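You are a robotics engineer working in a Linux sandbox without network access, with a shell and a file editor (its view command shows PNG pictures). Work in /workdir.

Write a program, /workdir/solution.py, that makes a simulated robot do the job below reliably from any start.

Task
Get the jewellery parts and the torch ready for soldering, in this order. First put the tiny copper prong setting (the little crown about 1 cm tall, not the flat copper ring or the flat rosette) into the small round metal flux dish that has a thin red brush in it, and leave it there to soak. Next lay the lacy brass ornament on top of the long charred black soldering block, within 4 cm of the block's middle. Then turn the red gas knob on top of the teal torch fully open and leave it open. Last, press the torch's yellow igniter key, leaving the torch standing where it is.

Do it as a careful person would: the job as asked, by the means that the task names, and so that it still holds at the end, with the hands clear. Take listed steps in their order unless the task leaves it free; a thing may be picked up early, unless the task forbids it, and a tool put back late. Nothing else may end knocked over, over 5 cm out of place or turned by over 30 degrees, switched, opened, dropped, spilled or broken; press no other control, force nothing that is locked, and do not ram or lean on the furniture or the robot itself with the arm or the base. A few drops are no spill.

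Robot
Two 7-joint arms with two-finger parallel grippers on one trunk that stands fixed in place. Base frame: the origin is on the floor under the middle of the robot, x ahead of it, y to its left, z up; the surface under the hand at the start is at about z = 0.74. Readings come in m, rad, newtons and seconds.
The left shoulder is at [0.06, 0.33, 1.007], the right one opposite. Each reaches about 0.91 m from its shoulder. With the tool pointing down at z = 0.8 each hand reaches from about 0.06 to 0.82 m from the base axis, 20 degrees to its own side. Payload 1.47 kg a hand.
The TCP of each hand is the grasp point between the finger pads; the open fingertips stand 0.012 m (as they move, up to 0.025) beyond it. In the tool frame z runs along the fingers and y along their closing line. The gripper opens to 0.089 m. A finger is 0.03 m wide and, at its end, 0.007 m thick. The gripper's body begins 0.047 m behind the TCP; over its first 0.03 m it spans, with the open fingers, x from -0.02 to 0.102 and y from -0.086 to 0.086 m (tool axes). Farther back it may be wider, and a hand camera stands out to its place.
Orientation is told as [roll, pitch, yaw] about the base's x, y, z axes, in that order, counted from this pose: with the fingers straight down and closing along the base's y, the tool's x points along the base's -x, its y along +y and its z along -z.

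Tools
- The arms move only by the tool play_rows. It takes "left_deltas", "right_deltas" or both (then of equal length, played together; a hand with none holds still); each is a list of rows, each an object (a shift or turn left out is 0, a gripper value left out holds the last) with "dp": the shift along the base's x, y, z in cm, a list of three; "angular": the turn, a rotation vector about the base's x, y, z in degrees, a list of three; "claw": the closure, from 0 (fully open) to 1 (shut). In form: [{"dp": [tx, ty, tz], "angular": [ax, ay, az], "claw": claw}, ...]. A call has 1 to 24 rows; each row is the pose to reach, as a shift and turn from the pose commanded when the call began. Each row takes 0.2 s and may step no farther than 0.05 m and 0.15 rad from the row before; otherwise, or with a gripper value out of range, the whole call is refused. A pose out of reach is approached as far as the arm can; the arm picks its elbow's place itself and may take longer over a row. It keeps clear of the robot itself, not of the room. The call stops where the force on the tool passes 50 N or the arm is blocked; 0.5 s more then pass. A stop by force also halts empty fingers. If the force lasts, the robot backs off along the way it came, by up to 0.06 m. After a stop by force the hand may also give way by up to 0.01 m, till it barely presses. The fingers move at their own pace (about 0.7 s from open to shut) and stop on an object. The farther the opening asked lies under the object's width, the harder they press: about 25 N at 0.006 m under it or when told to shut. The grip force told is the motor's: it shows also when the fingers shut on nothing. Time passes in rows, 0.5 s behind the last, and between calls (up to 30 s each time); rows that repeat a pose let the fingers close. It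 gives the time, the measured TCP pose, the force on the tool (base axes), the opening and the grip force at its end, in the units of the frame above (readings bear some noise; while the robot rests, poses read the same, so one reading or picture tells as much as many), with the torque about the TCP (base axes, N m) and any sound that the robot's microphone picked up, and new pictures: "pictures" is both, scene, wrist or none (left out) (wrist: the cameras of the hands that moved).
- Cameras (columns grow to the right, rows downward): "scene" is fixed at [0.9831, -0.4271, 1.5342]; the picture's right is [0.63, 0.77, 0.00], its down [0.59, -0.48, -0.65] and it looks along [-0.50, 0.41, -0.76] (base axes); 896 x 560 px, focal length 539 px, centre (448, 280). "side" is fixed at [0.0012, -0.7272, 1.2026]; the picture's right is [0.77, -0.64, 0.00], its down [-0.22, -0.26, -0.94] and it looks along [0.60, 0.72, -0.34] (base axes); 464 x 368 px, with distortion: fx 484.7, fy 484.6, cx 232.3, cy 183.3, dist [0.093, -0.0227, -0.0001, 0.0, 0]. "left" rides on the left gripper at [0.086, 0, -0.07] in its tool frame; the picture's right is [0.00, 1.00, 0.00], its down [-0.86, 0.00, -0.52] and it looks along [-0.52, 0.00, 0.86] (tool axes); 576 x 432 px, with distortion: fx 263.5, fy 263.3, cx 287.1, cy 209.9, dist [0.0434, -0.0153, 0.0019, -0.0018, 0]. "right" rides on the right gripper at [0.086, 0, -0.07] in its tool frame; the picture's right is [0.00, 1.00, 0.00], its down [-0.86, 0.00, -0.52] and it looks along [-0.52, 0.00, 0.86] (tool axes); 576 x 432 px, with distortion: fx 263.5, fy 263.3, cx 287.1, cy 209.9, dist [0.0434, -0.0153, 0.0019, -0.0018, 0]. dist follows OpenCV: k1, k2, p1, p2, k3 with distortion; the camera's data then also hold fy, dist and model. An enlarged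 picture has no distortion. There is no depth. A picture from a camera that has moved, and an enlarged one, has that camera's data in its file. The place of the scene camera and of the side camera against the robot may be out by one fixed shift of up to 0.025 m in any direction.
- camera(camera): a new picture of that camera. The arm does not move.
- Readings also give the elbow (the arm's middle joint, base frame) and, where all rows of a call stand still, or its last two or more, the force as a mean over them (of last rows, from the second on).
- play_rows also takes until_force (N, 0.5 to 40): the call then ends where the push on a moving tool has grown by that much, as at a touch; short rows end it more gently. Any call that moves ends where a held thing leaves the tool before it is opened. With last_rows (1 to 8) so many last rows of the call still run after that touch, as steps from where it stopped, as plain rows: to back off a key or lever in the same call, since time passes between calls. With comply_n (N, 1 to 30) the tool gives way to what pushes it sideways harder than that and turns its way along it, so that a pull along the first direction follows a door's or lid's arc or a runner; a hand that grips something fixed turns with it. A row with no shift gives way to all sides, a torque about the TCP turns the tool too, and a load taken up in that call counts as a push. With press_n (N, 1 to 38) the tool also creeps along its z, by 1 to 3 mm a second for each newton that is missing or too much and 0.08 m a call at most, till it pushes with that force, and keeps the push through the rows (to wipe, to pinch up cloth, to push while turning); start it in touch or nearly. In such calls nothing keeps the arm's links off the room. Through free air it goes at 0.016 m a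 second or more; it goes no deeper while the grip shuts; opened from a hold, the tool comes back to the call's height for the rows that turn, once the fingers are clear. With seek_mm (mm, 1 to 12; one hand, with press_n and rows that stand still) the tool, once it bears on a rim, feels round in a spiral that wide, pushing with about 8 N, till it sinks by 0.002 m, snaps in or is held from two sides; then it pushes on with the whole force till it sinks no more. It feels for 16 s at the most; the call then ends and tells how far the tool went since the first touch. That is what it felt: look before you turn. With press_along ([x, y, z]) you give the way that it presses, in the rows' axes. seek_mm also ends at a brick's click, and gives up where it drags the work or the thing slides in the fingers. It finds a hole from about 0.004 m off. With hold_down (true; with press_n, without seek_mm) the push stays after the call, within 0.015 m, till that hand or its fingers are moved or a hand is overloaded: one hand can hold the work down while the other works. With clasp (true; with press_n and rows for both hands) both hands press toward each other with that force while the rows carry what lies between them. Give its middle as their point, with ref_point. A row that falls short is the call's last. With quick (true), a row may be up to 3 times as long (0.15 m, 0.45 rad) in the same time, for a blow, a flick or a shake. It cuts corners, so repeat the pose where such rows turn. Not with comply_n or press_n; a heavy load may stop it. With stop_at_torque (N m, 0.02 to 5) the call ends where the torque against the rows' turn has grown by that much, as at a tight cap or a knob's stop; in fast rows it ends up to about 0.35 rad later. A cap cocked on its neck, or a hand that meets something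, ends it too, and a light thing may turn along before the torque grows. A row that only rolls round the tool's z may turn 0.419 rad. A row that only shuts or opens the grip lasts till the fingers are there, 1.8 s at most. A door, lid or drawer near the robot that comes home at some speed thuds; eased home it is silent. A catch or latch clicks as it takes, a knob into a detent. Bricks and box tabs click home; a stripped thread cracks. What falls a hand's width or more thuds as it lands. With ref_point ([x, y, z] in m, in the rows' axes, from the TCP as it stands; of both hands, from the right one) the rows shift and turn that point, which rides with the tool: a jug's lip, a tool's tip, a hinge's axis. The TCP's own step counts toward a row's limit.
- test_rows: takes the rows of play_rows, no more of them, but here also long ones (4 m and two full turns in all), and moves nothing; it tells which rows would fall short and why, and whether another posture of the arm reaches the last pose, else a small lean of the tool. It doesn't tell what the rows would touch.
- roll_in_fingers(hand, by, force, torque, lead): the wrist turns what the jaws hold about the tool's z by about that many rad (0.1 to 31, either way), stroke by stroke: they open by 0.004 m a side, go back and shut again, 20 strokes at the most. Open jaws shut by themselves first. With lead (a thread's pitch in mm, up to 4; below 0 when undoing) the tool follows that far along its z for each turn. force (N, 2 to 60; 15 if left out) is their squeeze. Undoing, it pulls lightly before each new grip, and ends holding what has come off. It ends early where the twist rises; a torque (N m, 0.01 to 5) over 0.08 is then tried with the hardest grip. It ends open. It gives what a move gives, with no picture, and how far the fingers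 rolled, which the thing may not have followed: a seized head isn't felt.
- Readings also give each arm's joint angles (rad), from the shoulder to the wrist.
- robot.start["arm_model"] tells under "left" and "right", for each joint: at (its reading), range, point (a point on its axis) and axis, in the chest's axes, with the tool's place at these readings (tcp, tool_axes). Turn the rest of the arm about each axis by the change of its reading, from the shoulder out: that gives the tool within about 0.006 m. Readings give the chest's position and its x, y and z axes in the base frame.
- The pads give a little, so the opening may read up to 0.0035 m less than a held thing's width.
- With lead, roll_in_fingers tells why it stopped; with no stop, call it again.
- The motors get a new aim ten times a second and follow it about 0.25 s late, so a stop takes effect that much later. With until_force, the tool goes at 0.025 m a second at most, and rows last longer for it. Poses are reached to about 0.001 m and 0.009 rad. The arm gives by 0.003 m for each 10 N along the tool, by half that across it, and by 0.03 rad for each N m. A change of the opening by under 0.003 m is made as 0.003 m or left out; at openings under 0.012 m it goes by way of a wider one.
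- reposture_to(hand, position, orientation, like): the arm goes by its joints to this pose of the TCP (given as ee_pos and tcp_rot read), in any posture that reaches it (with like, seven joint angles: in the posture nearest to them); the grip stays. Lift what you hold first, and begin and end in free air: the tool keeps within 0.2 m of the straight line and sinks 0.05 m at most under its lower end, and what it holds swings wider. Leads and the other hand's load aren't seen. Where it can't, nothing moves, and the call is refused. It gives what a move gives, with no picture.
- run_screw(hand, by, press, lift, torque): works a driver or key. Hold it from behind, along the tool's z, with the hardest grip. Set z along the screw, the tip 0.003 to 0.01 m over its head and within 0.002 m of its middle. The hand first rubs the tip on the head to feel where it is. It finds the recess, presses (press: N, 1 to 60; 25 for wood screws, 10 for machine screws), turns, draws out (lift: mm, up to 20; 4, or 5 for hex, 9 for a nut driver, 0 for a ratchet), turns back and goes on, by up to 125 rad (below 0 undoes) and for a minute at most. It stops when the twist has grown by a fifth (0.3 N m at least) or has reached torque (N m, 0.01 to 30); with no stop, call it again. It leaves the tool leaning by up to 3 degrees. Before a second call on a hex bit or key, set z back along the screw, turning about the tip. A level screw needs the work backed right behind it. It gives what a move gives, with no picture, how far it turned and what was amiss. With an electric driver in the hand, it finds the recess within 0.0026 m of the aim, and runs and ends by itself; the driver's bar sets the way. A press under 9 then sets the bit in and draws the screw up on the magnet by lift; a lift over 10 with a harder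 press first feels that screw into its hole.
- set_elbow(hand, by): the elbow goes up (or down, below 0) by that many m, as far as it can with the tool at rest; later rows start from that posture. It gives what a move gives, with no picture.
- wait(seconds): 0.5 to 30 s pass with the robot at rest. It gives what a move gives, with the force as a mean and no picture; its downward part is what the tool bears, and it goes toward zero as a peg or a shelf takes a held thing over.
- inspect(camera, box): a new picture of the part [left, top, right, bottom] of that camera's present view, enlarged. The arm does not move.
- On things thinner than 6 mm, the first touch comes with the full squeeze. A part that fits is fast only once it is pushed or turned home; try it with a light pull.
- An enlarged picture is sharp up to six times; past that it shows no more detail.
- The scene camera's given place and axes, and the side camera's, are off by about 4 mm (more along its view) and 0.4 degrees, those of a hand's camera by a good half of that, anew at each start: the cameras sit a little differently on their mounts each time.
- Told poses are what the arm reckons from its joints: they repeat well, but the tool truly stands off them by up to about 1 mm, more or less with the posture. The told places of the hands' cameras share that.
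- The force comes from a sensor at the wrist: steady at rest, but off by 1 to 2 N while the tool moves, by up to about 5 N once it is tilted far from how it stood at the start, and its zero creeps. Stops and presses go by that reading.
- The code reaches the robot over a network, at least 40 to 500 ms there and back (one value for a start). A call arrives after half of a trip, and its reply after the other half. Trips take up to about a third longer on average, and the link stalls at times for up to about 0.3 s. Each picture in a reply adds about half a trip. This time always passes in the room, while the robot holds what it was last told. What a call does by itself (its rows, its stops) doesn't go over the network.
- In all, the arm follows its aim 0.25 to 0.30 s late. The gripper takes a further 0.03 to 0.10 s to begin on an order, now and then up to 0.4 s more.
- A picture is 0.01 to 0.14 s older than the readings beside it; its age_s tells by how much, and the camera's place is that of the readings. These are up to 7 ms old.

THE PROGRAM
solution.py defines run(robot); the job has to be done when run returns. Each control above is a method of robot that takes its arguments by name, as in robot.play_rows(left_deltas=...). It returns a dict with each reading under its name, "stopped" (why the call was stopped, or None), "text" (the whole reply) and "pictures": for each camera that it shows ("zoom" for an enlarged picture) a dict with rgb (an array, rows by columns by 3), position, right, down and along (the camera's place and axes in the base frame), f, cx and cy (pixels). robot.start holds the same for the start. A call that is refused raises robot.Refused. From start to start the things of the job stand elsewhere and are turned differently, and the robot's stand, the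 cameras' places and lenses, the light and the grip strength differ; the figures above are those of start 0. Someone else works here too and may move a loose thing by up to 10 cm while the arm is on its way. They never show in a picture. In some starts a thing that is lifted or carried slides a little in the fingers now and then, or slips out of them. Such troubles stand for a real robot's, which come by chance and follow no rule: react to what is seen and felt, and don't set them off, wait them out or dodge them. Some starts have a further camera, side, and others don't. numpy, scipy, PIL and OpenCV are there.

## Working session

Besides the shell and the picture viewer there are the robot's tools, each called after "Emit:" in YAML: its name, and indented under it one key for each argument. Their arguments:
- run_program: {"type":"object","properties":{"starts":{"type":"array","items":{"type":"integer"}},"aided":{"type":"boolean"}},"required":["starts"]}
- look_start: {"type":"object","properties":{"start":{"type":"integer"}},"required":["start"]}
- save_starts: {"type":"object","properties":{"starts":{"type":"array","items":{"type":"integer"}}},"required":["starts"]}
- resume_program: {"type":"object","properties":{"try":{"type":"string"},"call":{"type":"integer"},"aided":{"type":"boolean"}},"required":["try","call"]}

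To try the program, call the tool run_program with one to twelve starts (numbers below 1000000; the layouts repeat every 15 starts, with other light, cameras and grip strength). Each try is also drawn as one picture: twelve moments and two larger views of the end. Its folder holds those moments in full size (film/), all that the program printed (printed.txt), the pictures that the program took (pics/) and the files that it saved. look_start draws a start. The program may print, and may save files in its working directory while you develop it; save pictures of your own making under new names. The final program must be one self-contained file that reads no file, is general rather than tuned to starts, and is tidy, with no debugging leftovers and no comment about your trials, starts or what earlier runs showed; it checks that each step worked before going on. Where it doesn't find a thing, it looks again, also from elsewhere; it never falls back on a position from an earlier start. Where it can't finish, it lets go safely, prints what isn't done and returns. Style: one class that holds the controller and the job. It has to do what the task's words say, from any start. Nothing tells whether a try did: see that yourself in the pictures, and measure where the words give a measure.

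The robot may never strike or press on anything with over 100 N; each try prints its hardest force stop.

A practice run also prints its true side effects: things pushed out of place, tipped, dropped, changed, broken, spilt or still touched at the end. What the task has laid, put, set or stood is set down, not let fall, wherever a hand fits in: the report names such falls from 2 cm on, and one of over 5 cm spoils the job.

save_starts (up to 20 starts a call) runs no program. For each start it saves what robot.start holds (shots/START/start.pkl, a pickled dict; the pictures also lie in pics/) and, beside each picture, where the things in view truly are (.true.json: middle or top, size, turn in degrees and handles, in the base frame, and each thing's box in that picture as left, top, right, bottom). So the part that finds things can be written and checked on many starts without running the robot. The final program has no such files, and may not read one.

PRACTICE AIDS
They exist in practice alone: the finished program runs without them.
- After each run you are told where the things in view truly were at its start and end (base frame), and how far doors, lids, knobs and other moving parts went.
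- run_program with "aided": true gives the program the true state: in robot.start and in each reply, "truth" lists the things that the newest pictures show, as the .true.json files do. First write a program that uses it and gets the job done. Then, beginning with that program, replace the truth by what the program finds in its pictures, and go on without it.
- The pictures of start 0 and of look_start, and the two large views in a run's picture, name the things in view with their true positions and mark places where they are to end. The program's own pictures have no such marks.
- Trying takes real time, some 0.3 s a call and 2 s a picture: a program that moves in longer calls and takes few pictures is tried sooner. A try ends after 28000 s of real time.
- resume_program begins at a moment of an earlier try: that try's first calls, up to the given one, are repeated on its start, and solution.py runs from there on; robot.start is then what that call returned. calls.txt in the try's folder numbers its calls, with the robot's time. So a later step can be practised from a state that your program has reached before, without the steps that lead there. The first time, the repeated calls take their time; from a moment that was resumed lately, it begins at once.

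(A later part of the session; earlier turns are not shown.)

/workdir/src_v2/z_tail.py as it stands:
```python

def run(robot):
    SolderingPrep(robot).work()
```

```bash
cd /workdir; ls; wc -l src/*; cat mk.sh; cat src/a_head.py src/b_motion.py
```

```text
base.py
data.py
dev.py
main.py
main_v1.py
mk.sh
mont.py
pics
runs
shots
solution.py
src
src_v2
start0
t1.py
t2.py
t3.py
t4.py
t5.py
t6.py
t7.py
t8.py
t9.py
tab.py
v
vis.py
   55 src/a_head.py
  150 src/b_motion.py
  200 src/c_see.py
  235 src/d_find.py
   29 src/dev_collect.py
   43 src/dev_log.py
   67 src/e_search.py
  282 src/f_job.py
    3 src/z_tail.py
 1064 total
#!/bin/sh
cd /workdir
cat src/a_*.py src/b_*.py src/c_*.py src/d_f*.py src/e_*.py src/f_*.py > /tmp/body.py
cat /tmp/body.py src/z_tail.py > main.py
if [ "$1" = final ]; then cp main.py solution.py; else cat /tmp/body.py src/dev_log.py > solution.py; fi
python3 -c "import solution"
"""Gets the jewellery parts and the torch ready for soldering.

The hand cameras map the bench by stereo from shifted poses. Each thing is then found by its shape and
colour, measured again from close by, handled by touch, and looked at once more to check the step.
"""
import itertools

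import cv2
import numpy as np
from scipy import ndimage
from scipy.optimize import least_squares
from scipy.spatial.transform import Rotation

# A pose is [x, y, z, yaw, pitch] in m and degrees. A view is a dict: rgb, at, axes (rows: right, down, along), K.
SIDE = {'left': 1, 'right': -1}
SHOULDER = np.array([0.06, 0.33, 1.007])
REACH = 0.82  # level distance from the shoulder at which a leaning hand still gets to the bench
FULL_OPEN = 0.0889
FREE_RAY = 12.0  # degrees from the tool's z to the middle of what a hand camera sees past the fingers
UP = np.array([0.0, 0.0, 1.0])
KNOB_HEIGHT = 0.163  # of the middle of the gas knob over the foot of the torch
KNOB_TRAVEL = 120.0  # degrees, anticlockwise from above
DISH_FLOOR = 0.015
RELIEF_CELL = 0.004
TILES = ((0.36, 12), (0.64, 20))  # how far ahead a survey tile lies, and how far its view leans

# For a close look at each thing: the height aimed at, the camera's distance and half the width taken in.
CLOSE_LOOK = {'setting': (0.0, 0.27, 0.11), 'dish': (0.015, 0.27, 0.11), 'ornament': (0.01, 0.25, 0.1),
              'block': (0.0, 0.36, 0.23), 'torch': (KNOB_HEIGHT, 0.2, 0.08)}
# For each thing carried: its width, the openings to come down and to hold with, the fingertips' height over its
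# underside, the radius of the part gripped, and the step in degrees between the ways it can be gripped.
GRIPS = {'setting': {'width': 0.011, 'open': 0.022, 'hold': 0.003, 'tips': 0.0025, 'radius': 0.011, 'step': 90},
         'ornament': {'width': 0.049, 'open': 0.059, 'hold': 0.032, 'tips': 0.007, 'radius': 0.028, 'step': 7.5}}
# For each pitch of the hand, where the middle of the fingertips may stand from the thing's middle, in mm along the yaw.
OFFSETS = {0: range(-9, 10, 3), -15: (3, 6, 9), -30: (6, 9, 12), 20: (-6, -9), 35: (-9, -12), 50: (-9,)}


class SolderingPrep:
    def __init__(self, robot):
        self.robot = robot
        self.now = robot.start
        self.aim = {hand: np.array([*self.now[hand + '_ee_pos'], *np.degrees(self.now[hand + '_tcp_rot'])[:0:-1]])
                    for hand in SIDE}
        self.tool = {hand: self.measured(hand)[1] for hand in SIDE}
        self.mount = {hand: self.camera_mount(hand) for hand in SIDE}
        self.fix = {hand: np.zeros(6) for hand in SIDE}
        self.white = {hand: np.ones(3) for hand in SIDE}
        self.top = 0.74
        self.points = np.empty((0, 3))
        self.relief = np.full((600, 600), self.top)
        self.places = {}
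        self.held = None
        self.handled = False
        self.torch = None

    # ---------------------------------------------------------------- moving

    @staticmethod
    def upright(yaw, pitch=0.0):
        """The tool's x, y and z as columns."""
        return Rotation.from_euler('yz', [pitch, yaw], degrees=True).as_matrix() * [-1, 1, -1]

    def axes(self, hand, pose):
        """The tool's axes at a pose, leant away from the shoulder as far as the arm needs to reach it."""
        tool = self.upright(*pose[3:])
        out = pose[:3] - SHOULDER * [1, SIDE[hand], 1]
        leans = np.radians(np.arange(-60, 60, 0.1))
        wrist = np.hypot(np.hypot(*out[:2]) - 0.247 * np.sin(leans) - 0.076 * np.cos(leans),
                         out[2] + 0.247 * np.cos(leans) - 0.076 * np.sin(leans))
        out = np.array([*out[:2], 0]) / np.hypot(*out[:2])
        extra = leans[np.maximum(wrist, 0.638).argmin()] - np.arcsin(tool[:, 2] @ out)
        return Rotation.from_rotvec(max(0.0, extra) * np.cross(out, UP)).as_matrix() @ tool

    @staticmethod
    def heading(degrees):
        return np.array([np.cos(np.radians(degrees)), np.sin(np.radians(degrees)), 0.0])

    @staticmethod
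    def tip(opening):
        """How far the fingertips stand beyond the TCP."""
        return np.sqrt(0.055 ** 2 - (opening / 2 - 0.009) ** 2) - 0.030

    @staticmethod
    def stretch(hand, at):
        return np.hypot(at[0] - SHOULDER[0], SIDE[hand] * at[1] - SHOULDER[1])

    @staticmethod
    def least_twist(hand, at):
        """The yaw, counted to the hand's own side, at which its last joint is nearly at its end."""
        return np.degrees(np.arctan2(SIDE[hand] * at[1] - SHOULDER[1], at[0] - SHOULDER[0])) + 10

    def easy_yaw(self, hand, at):
        return SIDE[hand] * max(0.0, self.least_twist(hand, at))

    def measured(self, hand):
        turn = Rotation.from_euler('xyz', self.now[hand + '_tcp_rot']).as_matrix()
        return np.array(self.now[hand + '_ee_pos']), turn * [-1, 1, -1]

    def width(self, hand):
        return self.now[hand + '_grip_width']

    def play(self, hand, poses, opening=None, **options):
        """Plays one row for each pose and tells whether the last one was reached."""
        poses = np.array([self.aim[hand], *poses])
        tools = np.array([self.tool[hand]] + [self.axes(hand, pose) for pose in poses[1:]])
        turns = Rotation.from_matrix(tools @ tools[0].T).as_rotvec(degrees=True)
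        claw = {} if opening is None else {'claw': float(np.clip(1 - opening / FULL_OPEN, 0, 1))}
        rows = [{'dp': (100 * (pose - poses[0])[:3]).tolist(), 'angular': turn.tolist(), **claw}
                for pose, turn in zip(poses[1:], turns[1:])]
        self.now = self.robot.play_rows(**{hand + '_deltas': rows}, **options)
        at, tool = self.measured(hand)
        apart, askew = np.linalg.norm(poses[:, :3] - at, axis=1), Rotation.from_matrix(tools @ tool.T).magnitude()
        reached = not self.now['stopped'] and apart[-1] < 0.006 and askew[-1] < 0.05
        row = -1 if reached else np.argmin(apart + 0.1 * askew)
        self.aim[hand] = np.array([*((poses[row, :3] + at) / 2 if reached else at), *poses[row, 3:]])
        self.tool[hand] = tools[row] if askew[row] < 0.02 else tool
        return reached

    def move(self, hand, *poses, opening=None, step=0.03, **options):
        """Goes straight from pose to pose and tells whether the last one was reached."""
        rows, last = [], self.aim[hand]
        for pose in np.array(poses, float):
            span = max(np.linalg.norm(pose[:3] - last[:3]) / step, np.linalg.norm(pose[3:] - last[3:]) / 6)
            if span > 0.05:
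                rows += list(np.linspace(last, pose, int(np.ceil(span)) + 1)[1:])
                last = pose
        rows = rows or [np.array(poses[-1], float)]
        for first in range(0, len(rows), 24):
            if not self.play(hand, rows[first:first + 24], opening, **options):
                return False
        return True

    def shifted(self, hand, shift):
        return self.aim[hand] + [*shift, 0, 0]

    def grip(self, hand, opening):
        self.play(hand, [self.aim[hand]] * 3, opening)
        return self.width(hand)

    def hand_boxes(self, narrowest, widest):
        """The hand between two openings as boxes in the tool's frame that are open to the back.

        Each is: x from, x to, |y| from, |y| to, z of its front, and the room wanted round it.
        """
        inner, outer, tip = narrowest / 2, widest / 2, self.tip(narrowest)
        return [(-0.015, 0.015, inner, outer + 0.0075, tip, 0.004),
                (-0.009, 0.009, inner, outer + 0.014, tip - 0.006, 0.004),
                (-0.015, 0.015, inner, outer + 0.034, tip - 0.042, 0.008),
                (-0.01, 0.01, -1, outer + 0.05, tip - 0.06, 0.008),
                (-0.038, 0.038, -1, 0.052, -0.047, 0.01),
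                (-0.055, 0.105, -1, 0.02, -0.062, 0.015),
                (-0.045, 0.045, -1, 0.045, -0.14, 0.015),
                (-0.07, 0.07, -1, 0.07, -0.19, 0.03)]

    def clear_heights(self, hand, poses, opening=None):
        """For each pose, the lowest height at which the hand and its load clear all that the map holds."""
        boxes, margin = self.hand_boxes(0.018, max(self.width(hand), opening or 0)), 0.03
        if self.held and self.held['hand'] == hand:
            (x, _, z), size = self.held['offset'], 1.5 * GRIPS[self.held['name']]['radius']
            boxes, margin = boxes + [(x - size, x + size, -1, size, z, 0.0)], 0.018
        body = np.hstack([np.mgrid[back - room:front + room:9j, -far - room:far + room:9j, end - 0.06:end:4j]
                          .reshape(3, -1) for back, front, _, far, end, room in boxes])
        heights = []
        for pose in poses:
            x, y, z = self.axes(hand, pose) @ body
            heights.append((self.relief[self.cells(x + pose[0], y + pose[1])] - z).max() + margin)
        return np.array(heights)

    def route(self, hand, start, via, goal, opening):
        """Poses by way of a point that rise only as early and come down as soon as the map allows."""
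        way = [start]
        for end in (via, goal):
            span = max(np.linalg.norm(end[:2] - way[-1][:2]) / 0.02, np.linalg.norm(end[3:] - way[-1][3:]) / 5.5)
            way += list(np.linspace(way[-1], end, int(span) + 2)[1:])
        way = np.array(way)
        way[:, 2] = min(start[2], goal[2])
        needed = ndimage.maximum_filter1d(np.maximum(self.clear_heights(hand, way, opening), way[:, 2]), 3)
        way[:, 2] = np.minimum(np.maximum.accumulate(needed), np.maximum.accumulate(needed[::-1])[::-1])
        return way

    def travel(self, hand, goal, opening=None):
        """Goes to a pose by a short way that keeps clear of things and, with a load, stays low."""
        start, goal, options = self.aim[hand], np.array(goal, float), []
        middle = (start + goal) / 2
        bends = (0, -0.04, 0.04, -0.08, 0.08, -0.16, 0.16) if self.held else (0,)
        for bend in itertools.product(bends, repeat=2):
            if middle[0] + bend[0] > min(start[0], goal[0]) - 0.012:
                way = self.route(hand, start, middle + [*bend, 0, 0, 0], goal, opening)
                options.append((way[:, 2].mean() + 0.1 * np.linalg.norm(np.diff(way[:, :2], axis=0), axis=1).sum(), way))
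        way = min(options, key=lambda option: option[0])[1]
        if not self.held:
            way = np.maximum([start, goal], [-np.inf, -np.inf, way[:, 2].max(), -np.inf, -np.inf])
        return self.move(hand, *way, goal, opening=opening)

    def park(self, hand):
        at = [0.3, SIDE[hand] * 0.42, self.top + 0.4]
        self.move(hand, self.shifted(hand, UP * max(0.0, self.top + 0.25 - self.aim[hand][2])))
        self.travel(hand, [*at, self.easy_yaw(hand, at), 0])

    def take_turn(self, hand):
        """Gets the other hand out of this one's way."""
        other = 'left' if hand == 'right' else 'right'
        if SIDE[other] * self.aim[other][1] < 0.41 or self.aim[other][0] > 0.31:
            self.park(other)
```

```bash
cd /workdir; cat src/c_see.py src/d_find.py
```

```text
    # ---------------------------------------------------------------- seeing

    @staticmethod
    def project(view, points):
        seen = (np.asarray(points) - view['at']) @ (view['K'] @ view['axes']).T
        return seen[..., :2] / np.maximum(seen[..., 2:], 1e-6)

    @staticmethod
    def rays(view, pixels):
        pixels = np.concatenate([pixels, np.ones_like(pixels[..., :1])], axis=-1)
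        return pixels @ np.linalg.inv(view['K'] @ view['axes']).T

    @staticmethod
    def corrected(view, fix):
        return dict(view, at=view['at'] + fix[:3] @ view['axes'],
                    axes=Rotation.from_rotvec(fix[3:]).as_matrix() @ view['axes'])

    @staticmethod
    def grid(middle, half, cell):
        """A level square of points; x grows with the row and y with the column."""
        steps = np.arange(-round(half / cell), round(half / cell) + 1) * cell
        return np.stack([*np.meshgrid(steps, steps, indexing='ij'), np.zeros((len(steps),) * 2)], axis=-1) + middle

    def sample(self, view, points, image=None, border=cv2.BORDER_CONSTANT):
        pixels = self.project(view, points).astype(np.float32)
        return cv2.remap(view['rgb'] if image is None else image, pixels, None, cv2.INTER_LINEAR, borderMode=border)

    @staticmethod
    def as_view(picture):
        u, _, v = np.linalg.svd([picture['right'], picture['down'], picture['along']])
        lens = [[picture['f'], 0, picture['cx'] - 0.5], [0, picture['f'], picture['cy'] - 0.5], [0, 0, 1]]
        return {'rgb': picture['rgb'], 'at': np.array(picture['position']), 'axes': u @ v, 'K': np.array(lens)}

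    def camera_mount(self, hand):
        """The hand's camera as a view in the tool's frame."""
        view, tool = self.as_view(self.now['pictures'][hand]), self.tool[hand]
        return dict(view, at=(view['at'] - self.aim[hand][:3]) @ tool, axes=view['axes'] @ tool)

    def snap(self, hand, at, half):
        """An enlarged view of what lies within half of the point."""
        mount = self.mount[hand]
        local = (at - self.aim[hand][:3]) @ self.tool[hand]
        size = np.array(mount['rgb'].shape[1::-1])
        reach = np.clip(half * mount['K'][0, 0] / np.linalg.norm(local - mount['at']), 32, size[0] / 2) * size / size[0]
        middle = np.clip(self.project(mount, local), reach, size - reach)
        box = np.round([*(middle - reach), *(middle + reach)]).astype(int).tolist()
        view = self.as_view(self.robot.inspect(camera=hand, box=box)['pictures']['zoom'])
        view['rgb'] = np.clip(view['rgb'] / self.white[hand], 0, 255).astype(np.uint8)
        return self.corrected(view, self.fix[hand])

    def viewpoints(self, hand, at, distance, yaw, lean, shifts=((0, 0),)):
        """Poses from which the camera faces the point, lean degrees off plumb, far enough to clear the bench."""
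        tool = self.upright(yaw, FREE_RAY - lean)
        ray = np.sin(np.radians(lean)) * self.heading(yaw) - np.cos(np.radians(lean)) * UP
        aside = np.array(shifts) @ [self.heading(yaw), self.heading(yaw + 90)]
        while True:
            places = at + (aside - ray) * distance - tool @ self.mount[hand]['at']
            poses = np.array([[*place, yaw, FREE_RAY - lean] for place in places])
            if (poses[:, 2] >= self.clear_heights(hand, poses)).all():
                return poses
            distance += 0.02

    def scan(self, hand, at, distance, half, twist=0, lean=FREE_RAY, sweep=0.2):
        """Looks at the point from four poses, brings the map up to date there and returns the views."""
        self.take_turn(hand)
        at = np.array(at, float)
        yaw = self.easy_yaw(hand, at - [distance * np.sin(np.radians(lean)), 0, 0]) + SIDE[hand] * twist
        views = []
        for pose in self.viewpoints(hand, at, distance, yaw, lean, [(0, 0), (0.04, 0.125), (-0.12, 0), (0.04, -0.125)]):
            self.travel(hand, pose)
            views.append(self.snap(hand, at, half))
        self.update_map(views, min(self.top + sweep, views[0]['at'][2] - 0.1))
        return views

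    def calibrate(self, hand, at):
        """Learns the colour cast of the hand's camera and how it truly sits on its mount."""
        self.take_turn(hand)
        at, views = np.array(at), []
        for twist, lean in ((120, 22), (60, 2), (0, 12)):
            self.travel(hand, self.viewpoints(hand, at, 0.35, self.easy_yaw(hand, at) + SIDE[hand] * twist, lean)[0])
            views.append(self.snap(hand, at, 0.14))
        colours = np.log(np.vstack([view['rgb'].reshape(-1, 3) for view in views]) + 5.0)
        self.white[hand] = np.exp(np.median(colours - colours.mean(axis=1, keepdims=True), axis=0))
        self.fix[hand] = self.fit_mount(views, at)

    def fit_mount(self, views, at):
        """The small shift and turn of the camera that make the rays of matching features meet."""
        cell = 0.0005
        plane = self.grid(at, 0.13, cell)
        sift = cv2.SIFT_create(contrastThreshold=0.015)
        features = []
        for view in views:
            flat = cv2.cvtColor(self.sample(view, plane), cv2.COLOR_RGB2GRAY)
            spots, marks = sift.detectAndCompute(flat, cv2.erode((flat > 0).astype(np.uint8), np.ones((15, 15))))
            if len(spots) < 20:
                return np.zeros(6)
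            features.append((plane[0, 0] + cell * np.array([[*spot.pt[::-1], 0] for spot in spots]), marks))
        pairs = []
        for i, j in itertools.combinations(range(len(views)), 2):
            matches = cv2.BFMatcher(crossCheck=True).match(features[i][1], features[j][1])
            a, b = features[i][0][[m.queryIdx for m in matches]], features[j][0][[m.trainIdx for m in matches]]
            close = np.linalg.norm(a - b, axis=1) < 0.02
            pairs.append((i, j, self.project(views[i], a[close]), self.project(views[j], b[close])))

        def gaps(fix):
            moved, out = [self.corrected(view, fix) for view in views], []
            for i, j, a, b in pairs:
                across = np.cross(self.rays(moved[i], a), self.rays(moved[j], b))
                base = moved[j]['at'] - moved[i]['at']
                scale = np.linalg.norm(views[j]['at'] - views[i]['at']) / np.linalg.norm(base)
                out.append(across @ base / np.linalg.norm(across, axis=1) * scale)
            return np.concatenate(out)

        fix, spread = np.zeros(6), np.array([0.002] * 3 + [0.003] * 3)
        if len(gaps(fix)) < 30:
            return fix
        for tolerance in (0.004, 0.001, 0.0005, 0.0003, 0.0003):
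            trust = 1 / (1 + (gaps(fix) / tolerance) ** 2)
            weights = np.sqrt(30 * trust / trust.sum()) / 0.0003
            fix = least_squares(lambda x: np.concatenate([gaps(x) * weights, x / spread]), fix, x_scale=spread).x
        return fix

    @staticmethod
    def texture(rgb):
        """Fine detail of brightness and warmth, scaled to a like strength everywhere."""
        light = np.log(rgb.astype(np.float32) + 12)
        detail = cv2.GaussianBlur(np.dstack([light.mean(axis=2), 0.75 * (light[..., 0] - light[..., 2])]), (0, 0), 0.6)
        detail -= cv2.GaussianBlur(detail, (0, 0), 3)
        return detail / np.sqrt(cv2.GaussianBlur((detail ** 2).sum(axis=2), (0, 0), 3) + 0.02 ** 2)[..., None]

    def stereo(self, views, ceiling):
        """Sweeps level planes through the views at half size: the first of them, its points, and which are sure."""
        halve = np.array([[0.5, 0, -0.25], [0, 0.5, -0.25], [0, 0, 1]])
        views = [dict(view, rgb=cv2.resize(view['rgb'], None, fx=0.5, fy=0.5, interpolation=cv2.INTER_AREA),
                      K=halve @ view['K']) for view in views]
        first, details = views[0], [self.texture(view['rgb']) for view in views]
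        rows, columns = first['rgb'].shape[:2]
        step = 1 / (first['K'][0, 0] * max(0.01, *(np.linalg.norm(view['at'] - first['at']) for view in views)))
        nearness = np.arange(1 / first['at'][2], 1 / (first['at'][2] - ceiling), step)
        back = np.linalg.inv(first['K'] @ first['axes'])
        cost = np.empty((rows, columns, len(nearness)), np.float32)
        for level, near in enumerate(nearness):
            misfits = []
            for view, detail in zip(views[1:], details[1:]):
                warp = view['K'] @ view['axes'] @ (np.eye(3) - np.outer(first['at'] - view['at'], UP * near)) @ back
                gap = np.abs(details[0] - cv2.warpPerspective(
                    detail, warp, (columns, rows), flags=cv2.INTER_LINEAR | cv2.WARP_INVERSE_MAP, borderValue=(np.nan,) * 2))
                misfits.append(cv2.blur(np.nan_to_num(np.minimum(gap[..., 0] + gap[..., 1], 1.5), nan=0.8), (3, 3)))
            cost[..., level] = (np.sum(misfits, axis=0) - 0.7 * np.max(misfits, axis=0)) / (len(misfits) - 0.7)
        total = np.zeros_like(cost)
        for order, way in itertools.product(((0, 1, 2), (1, 0, 2)), (1, -1)):
            path = np.zeros_like(cost.transpose(order)[0])
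            for costs, totals in zip(cost.transpose(order)[::way], total.transpose(order)[::way]):
                path -= path.min(axis=1, keepdims=True)
                cheapest = np.minimum(path, 1.6)
                cheapest[:, 1:] = np.minimum(cheapest[:, 1:], path[:, :-1] + 0.12)
                cheapest[:, :-1] = np.minimum(cheapest[:, :-1], path[:, 1:] + 0.12)
                path = cheapest + costs
                totals += path
        best = total.argmin(axis=2).clip(1, len(nearness) - 2)[..., None]
        smooth = cv2.blur(cost, (5, 5))
        below, here, above = (np.take_along_axis(smooth, best + k, 2)[..., 0] for k in (-1, 0, 1))
        level = best[..., 0] + np.clip((below - above) / (2 * np.maximum(np.maximum(below, above) - here, 0.02)), -0.7, 0.7)
        margin = np.where(abs(np.arange(len(nearness)) - best) > 3, total, np.inf).min(axis=2) - total.min(axis=2)
        patches = np.where((margin > 1.5) & (here < 0.6), best[..., 0], -9).astype(np.int16)
        cv2.filterSpeckles(patches, -9, 20, 1)
        rays = self.rays(first, np.dstack(np.meshgrid(np.arange(columns), np.arange(rows))).astype(float))
        points = first['at'] - rays / (np.minimum(rays[..., 2], -0.01) * (nearness[0] + level * step))[..., None]
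        return first, points, (patches >= 0) & (rays[..., 2] < -0.2)

    def update_map(self, views, ceiling):
        """Adds the views' points to the map and drops old ones that they see again or see through."""
        first, points, sure = self.stereo(views, ceiling)
        column, row = np.round(self.project(first, self.points)).astype(int).T
        seen = (column >= 0) & (column < sure.shape[1]) & (row >= 0) & (row < sure.shape[0])
        row, column = row * seen, column * seen
        lowest = np.where(ndimage.uniform_filter(sure.astype(float), 9) > 0.3, points[..., 2], np.inf)
        stale = seen & (self.points[:, 2] < ceiling) & (self.points[:, 2] > lowest[row, column] - 0.008)
        fresh = points[sure]
        fresh = fresh[(fresh[:, 2] > self.top - 0.03) & (fresh[:, 0] > 0.17) & (np.hypot(*fresh[:, :2].T) < 1.1)]
        self.points = np.vstack([self.points[~stale], fresh])
        x, y, z = self.points.T
        # What seems to hang before the bench's near edge is a mismatch on the floor.
        level = np.abs(z - self.top) < 0.01
        real = x > (np.percentile(x[level], 0.2) if self.places and level.any() else 0)
        self.relief = np.full(self.relief.shape, self.top)
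        np.maximum.at(self.relief, self.cells(x[real], y[real]), z[real])
        self.relief = ndimage.maximum_filter(self.relief, footprint=np.hypot(*np.mgrid[-3:4, -3:4]) < 3.2)

    def cells(self, x, y):
        """The relief's rows and columns at these places."""
        return tuple(np.clip(np.round(v / RELIEF_CELL).astype(int) + size // 2, 0, size - 1)
                     for v, size in zip((x, y), self.relief.shape))

    def peaks(self, cell, lowest):
        """The map's highest point in each cell, where it lies over a height."""
        high = self.points[self.points[:, 2] > lowest]
        high = high[np.argsort(-high[:, 2])]
        return high[np.unique(np.round(high[:, :2] / cell) @ [10000, 1], return_index=True)[1]]

    # ---------------------------------------------------------------- finding
    # A finder takes views, a point and how far round it to search. It returns its finds, the best first:
    # dicts with score, at (the middle of the thing's underside) and, where it has one, yaw.

    @staticmethod
    def tones(rgb):
        """Lightness, redness and yellowness, each on a log scale."""
        red, green, blue = np.moveaxis(np.log(rgb.astype(np.float32) + 15), -1, 0)
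        return (red + green + blue) / 3, red - green, green - blue

    def olive(self, rgb):
        _, red, yellow = self.tones(rgb)
        return np.clip(np.minimum(yellow, 1 - yellow) - 2 * np.maximum(np.maximum(red - 0.03, -red), 0), 0, 0.3) / 0.3

    @staticmethod
    def blur(image, spread, cell):
        return cv2.GaussianBlur(image, (0, 0), spread / cell)

    @staticmethod
    def band(image, inner, outer, cell):
        """The image's mean over a ring round each pixel."""
        steps = np.arange(-int(outer / cell) - 1, int(outer / cell) + 2)
        radius = np.hypot(steps[:, None], steps)
        ring = np.clip(np.minimum(radius - inner / cell, outer / cell - radius) + 0.5, 0, 1).astype(np.float32)
        return cv2.filter2D(image.astype(np.float32), -1, ring / ring.sum())

    def ridge(self, light, radius, cell):
        """How much of a circle round each pixel runs along a thin bright line."""
        thin = self.blur(light, 0.0005, cell) - self.blur(light, 0.002, cell)
        return self.band(np.tanh(thin / 0.05), radius - 0.0006, radius + 0.0006, cell)

    def bearing(self, views, middle, inner, outer, strength):
        """The direction from a point in which a colour lies, and how strongly it shows there."""
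        ways = np.array([self.heading(yaw) for yaw in range(0, 360, 3)])
        ring = middle + ways[:, None] * np.linspace(inner, outer, 12)[:, None]
        shows = np.mean([strength(self.sample(view, ring)).mean(axis=1) for view in views], axis=0)
        x, y, _ = (shows * (ways @ ways[ndimage.gaussian_filter1d(shows, 4, mode='wrap').argmax()] > 0.5)) @ ways
        return np.degrees(np.arctan2(y, x)), shows.max()

    def levels(self, views, near, reach, span):
        """The heights at which to try a thing's underside; one view can only confirm a known height."""
        if len(views) == 1:
            return [near[2]]
        return self.top + (np.arange(0, span, 0.009) if reach > 0.05 else np.arange(-0.004, span, 0.002))

    def best_places(self, views, near, reach, rise, span, rate, least):
        """Rates the views as flattened onto levels that lie rise over the underside, and returns the peaks."""
        cell = 0.001 if reach > 0.05 else 0.0005
        plane, levels, scores = self.grid([*near[:2], rise], reach + 0.04, cell), self.levels(views, near, reach, span), []
        for level in levels:
            total, count = 0, 0
            for view in views:
                seen = self.sample(view, plane + level * UP, np.ones(view['rgb'].shape[:2], np.float32))
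                flat = self.sample(view, plane + level * UP, border=cv2.BORDER_REPLICATE)
                total, count = total + seen * rate(flat, cell), count + seen
            scores.append(total / np.maximum(count, min(2, len(views))))
        best = np.max(scores, axis=0)
        peaks = (best > least) & (best == ndimage.maximum_filter(best, int(0.05 / cell)))
        peaks &= np.abs(plane - near)[..., :2].max(axis=2) <= reach
        finds = [{'score': score, 'at': np.array([*at[:2], levels[level]])}
                 for score, at, level in zip(best[peaks], plane[peaks], np.argmax(scores, axis=0)[peaks])]
        return sorted(finds, key=lambda find: -find['score'])

    def find_dish(self, views, near, reach):
        """A bright rim round an olive lining, with a red brush across it."""
        def rate(flat, cell):
            olive, (light, red, _) = self.olive(flat), self.tones(flat)
            lining = self.band(olive, 0.022, 0.029, cell) - self.band(olive, 0.034, 0.039, cell)
            brush = np.clip(self.band(red > 0.3, 0.02, 0.04, cell) / 0.005, 0, 1)
            return np.clip(lining / 0.6, 0, 1) * (0.8 + 0.2 * brush) * self.ridge(light, 0.0323, cell)

        finds = self.best_places(views, near, reach, 0.03, 0.012, rate, 0.4)
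        return [dict(find, brush=self.trace_brush(views, find['at'])) for find in finds]

    def trace_brush(self, views, dish):
        """Points along the brush, from its tip on the dish's floor to its red end beyond the rim."""
        along = np.linspace(-0.038, 0.02, 59)[:, None]
        lines = np.array([dish + 0.0323 * self.heading(yaw) + 0.0315 * UP + along * (self.heading(yaw + skew) + 0.42 * UP)
                          for yaw in range(0, 360, 2) for skew in range(-36, 37, 3)])
        red = sum(np.clip(self.tones(self.sample(view, lines))[1] - 0.2, 0, 0.6).sum(axis=1) for view in views)
        return lines[red >= 0.85 * red.max()].mean(axis=0)

    def find_ornament(self, views, near, reach):
        """A thin olive ring filled with fretwork; its yaw points to the leaves that stand out from it."""
        def rate(flat, cell):
            olive, light = self.olive(flat), self.tones(flat)[0]
            fret = np.minimum(np.abs(self.blur(light, 0.0008, cell) - self.blur(light, 0.003, cell)), 0.1)
            lacy = np.clip(self.band(fret * olive, -1, 0.02, cell) / 0.02, 0, 1)
            return lacy * self.ridge(light + olive / 3, 0.0222, cell)

        finds = self.best_places(views, near, reach, 0.016, 0.042, rate, 0.45)
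        for find in finds:
            find['yaw'], _ = self.bearing(views, find['at'] + 0.008 * UP, 0.029, 0.038, self.olive)
        return finds

    def find_torch(self, views, near, reach):
        """A red disc high up with a yellow key beside it; yaw points to the key, open is the knob's angle."""
        def rate(flat, cell):
            red = np.clip((self.tones(flat)[1] - 0.3) / 0.3, 0, 1)
            return self.band(red, -1, 0.011, cell) - self.band(red, 0.0115, 0.019, cell)

        def yellow(rgb):
            return np.clip((self.tones(rgb)[2] - 0.75) / 0.25, 0, 1)

        finds = self.best_places(views, near, reach, KNOB_HEIGHT, 0.012, rate, 0.45)
        for find in finds:
            knob = find['at'] + KNOB_HEIGHT * UP
            find['yaw'], find['key'] = self.bearing(views, knob - 0.032 * UP, 0.022, 0.034, yellow)
            face, grain = self.grid(knob + 0.003 * UP, 0.007, 0.00025), 0
            for view in views:
                along_x, along_y = np.gradient(self.blur(self.tones(self.sample(view, face))[0], 1, 1))
                grain += ((along_x + 1j * along_y)[np.linalg.norm(face - knob, axis=2) < 0.0076] ** 2).sum()
            find['open'] = (np.degrees(np.angle(grain)) / 2 + 90 - find['yaw'] + 30) % 180 - 30
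        return [find for find in finds if find['key'] > 0.15]

    def height_map(self, middle, half, cell):
        """The mean height of the map's points in each cell of grid(middle, half, cell); NaN where there are none."""
        edges = (np.arange(-round(half / cell), round(half / cell) + 2) - 0.5) * cell
        x, y, z = (self.points - [*middle[:2], 0]).T
        count, total = (np.histogram2d(x, y, edges, weights=weights)[0] for weights in (None, z))
        return np.where(count > 0, total / np.maximum(count, 1), np.nan)

    def find_block(self, views, near, reach):
        """A long, dark, flat bar that stands clear of what is round it."""
        cell, length, width = 0.004, 0.35, 0.058
        plane = self.grid(near, reach + 0.22, cell)
        plane[..., 2] = self.height_map(near, reach + 0.22, cell)
        known = np.isfinite(plane[..., 2])
        raised = np.abs(plane[..., 2] - self.top - 0.034) < 0.009
        vote = np.where(known, 2.0 * raised - 1, 0).astype(np.float32)
        offsets, best = self.grid([0, 0, 0], 0.21, cell), (0.5,)
        for yaw in range(0, 180, 3):
            along, across = np.abs(offsets @ self.heading(yaw)), np.abs(offsets @ self.heading(yaw + 90))
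            inside = (along < length / 2) & (across < width / 2)
            around = (along < length / 2 + 0.025) & (across < width / 2 + 0.025) & ~inside
            scores = cv2.filter2D(vote, -1, (0.6 * inside / inside.sum() - 0.4 * around / around.sum()).astype(np.float32))
            if scores.max() > best[0]:
                best = (scores.max(), yaw, plane.reshape(-1, 3)[scores.argmax(), :2])
        if len(best) == 1:
            return []
        score, yaw, middle = best
        ways = np.array([self.heading(yaw)[:2], self.heading(yaw + 90)[:2]])
        face = plane[raised & (np.abs((plane[..., :2] - middle) @ ways.T) < [length / 2 + 0.02, width / 2 + 0.015]).all(axis=2)]
        ways = np.linalg.svd(face[:, :2] - face[:, :2].mean(axis=0), full_matrices=False)[2]
        ways[1] *= np.sign(ways[1] @ (middle - views[0]['at'][:2]))
        ends, near_edge = np.percentile(face[:, :2] @ ways[0], [2, 98]), np.percentile(face[:, :2] @ ways[1], 2)
        at = np.array([*[ends.mean(), near_edge + width / 2] @ ways, np.median(face[:, 2])])
        dark = np.percentile(self.sample(views[0], face[None]), 30) < np.median(views[0]['rgb'])
        if not dark or np.abs(at - near)[:2].max() > reach:
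            return []
        return [{'score': score, 'at': at, 'yaw': np.degrees(np.arctan2(ways[0, 1], ways[0, 0]))}]

    def draw_setting(self, turn, ray, cell, size):
        """How the setting, a square basket with four prongs, looks along a ray when flattened onto its mid-level."""
        def corner(number, height):
            return [0.005 * (1, -1, -1, 1)[number % 4], 0.005 * (1, 1, -1, -1)[number % 4], height - 0.0045]

        def copper(light):
            return 1.18 * light, 0.91 * light, 0.775 * light

        parts = []
        for k in range(4):
            facing = turn.apply(self.heading(90 + 90 * k))
            wall = np.add((52, 22, 22), (facing @ ray < 0) * np.sqrt(max(0, facing[2])) * np.array([120, 105, 90]))
            parts += [([corner(k, 0.0005), corner(k + 1, 0.0005), corner(k + 1, 0.0062), corner(k, 0.0062)], wall, 0),
                      ([corner(k, 0.0005), corner(k + 1, 0.0005)], copper(100), 0.00046),
                      ([corner(k, 0.0062), corner(k + 1, 0.0062)], copper(205), 0.00046),
                      ([corner(k, 0), corner(k, 0.0085)], copper(100), 0.0005),
                      ([corner(k, 0.009)] * 2, copper(215), 0.0007)]
        parts = sorted(((turn.apply(points), colour, radius) for points, colour, radius in parts),
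                       key=lambda part: 3 * part[2] - part[0].mean(axis=0) @ ray)
        flat = Rotation.from_euler('z', turn.as_euler('xyz')[2])
        shadow = flat.apply([corner(k, 0) for k in range(4)]) * [1.2, 1.2, 1]
        canvas = np.full((3 * size, 3 * size, 3), (100, 95, 95), np.uint8)
        for points, colour, radius in [(shadow, (60, 57, 57), 0)] + parts:
            points = points[:, :2] - points[:, 2:] * ray[:2] / ray[2]
            pixels = np.round(16 * (points[:, ::-1] * 3 / cell + (3 * size - 1) / 2)).astype(np.int32)
            if radius:
                cv2.line(canvas, tuple(pixels[0]), tuple(pixels[1]), colour, max(1, round(6 * radius / cell)), cv2.LINE_8, 4)
            else:
                cv2.fillConvexPoly(canvas, pixels, colour, cv2.LINE_8, 4)
        return cv2.resize(canvas, (size, size), interpolation=cv2.INTER_AREA)

    def match_setting(self, views, near, reach, levels, postures, cell):
        """The place and posture (tilt, yaw) near the point at which drawings of the setting fit the views best."""
        def detail(rgb):
            light, red, yellow = self.tones(rgb)
            both = np.dstack([light, 2 * red + yellow])
            return both - self.blur(both, 0.003, cell)

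        margin = round(0.0088 / cell)
        plane = self.grid([*near[:2], 0.0048], margin * cell + reach, cell)
        flats = [[detail(self.sample(view, plane + level * UP, border=cv2.BORDER_REPLICATE)) for view in views]
                 for level in levels]
        best = {'score': -1}
        for tilt, yaw in postures:
            turn, drawings = Rotation.from_euler('xz', [tilt, yaw], degrees=True), []
            for view in views:
                distance = np.linalg.norm(near - view['at'])
                drawing = self.draw_setting(turn, (near - view['at']) / distance, cell, 2 * margin + 1)
                drawings.append(detail(self.blur(drawing, max(cell / 2, 0.7 * distance / view['K'][0, 0]), cell)))
            for level, layer in zip(levels, flats):
                scores = np.mean([cv2.matchTemplate(*pair, cv2.TM_CCOEFF_NORMED) for pair in zip(layer, drawings)], axis=0)
                row, column = np.unravel_index(scores.argmax(), scores.shape)
                if scores[row, column] > best['score']:
                    at = np.array([*plane[row + margin, column + margin, :2], level])
                    best = {'score': scores[row, column], 'at': at, 'tilt': tilt, 'yaw': yaw}
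        return best

    def find_setting(self, views, near, reach):
        """The copper basket: standing or, once it has been handled, lying or leaning any way."""
        standing = [(0, yaw) for yaw in range(0, 90, 10)]
        lying = [(90, yaw) for yaw in range(0, 360, 15)] + [(180, yaw) for yaw in range(0, 90, 15)]
        leaning = [(tilt, yaw) for tilt in (30, 60, 120, 150) for yaw in range(0, 360, 20)]
        if reach > 0.05:
            patches = self.grid([*near[:2], self.top], reach - 0.03, 0.06).reshape(-1, 3)
            size = views[0]['rgb'].shape[1::-1]
            patches = patches[(np.abs(self.project(views[0], patches) / size - 0.5) < 0.56).all(axis=1)]
            finds = [self.match_setting(views[:1], patch, 0.03, [self.top], standing + lying * self.handled, 0.0005)
                     for patch in patches]
            levels = self.levels(views, near, 0, 0.04)
            finds = [self.refine_setting(views, find, 0.02, levels, 0.0005)
                     for find in sorted(finds, key=lambda find: -find['score'])[:4]]
        else:
            finds, levels = [], self.levels(views, near, reach, 0.04)
            for postures in (standing, lying + leaning)[:1 + self.handled]:
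                if not finds or finds[0]['score'] < 0.65:
                    rough = self.match_setting(views, near, reach, levels[::2], postures, 0.0005)
                    close = [level for level in levels if abs(level - rough['at'][2]) < 0.005]
                    finds.append(self.refine_setting(views, rough, 0.003, close, 0.0003))
        return sorted((find for find in finds if find['score'] > 0.5), key=lambda find: -find['score'])

    def refine_setting(self, views, find, reach, levels, cell):
        postures = [(find['tilt'], find['yaw'] + turn) for turn in (-8, -4, -2, 0, 2, 4, 8)]
        return self.match_setting(views, find['at'], reach, levels, postures, cell)
```

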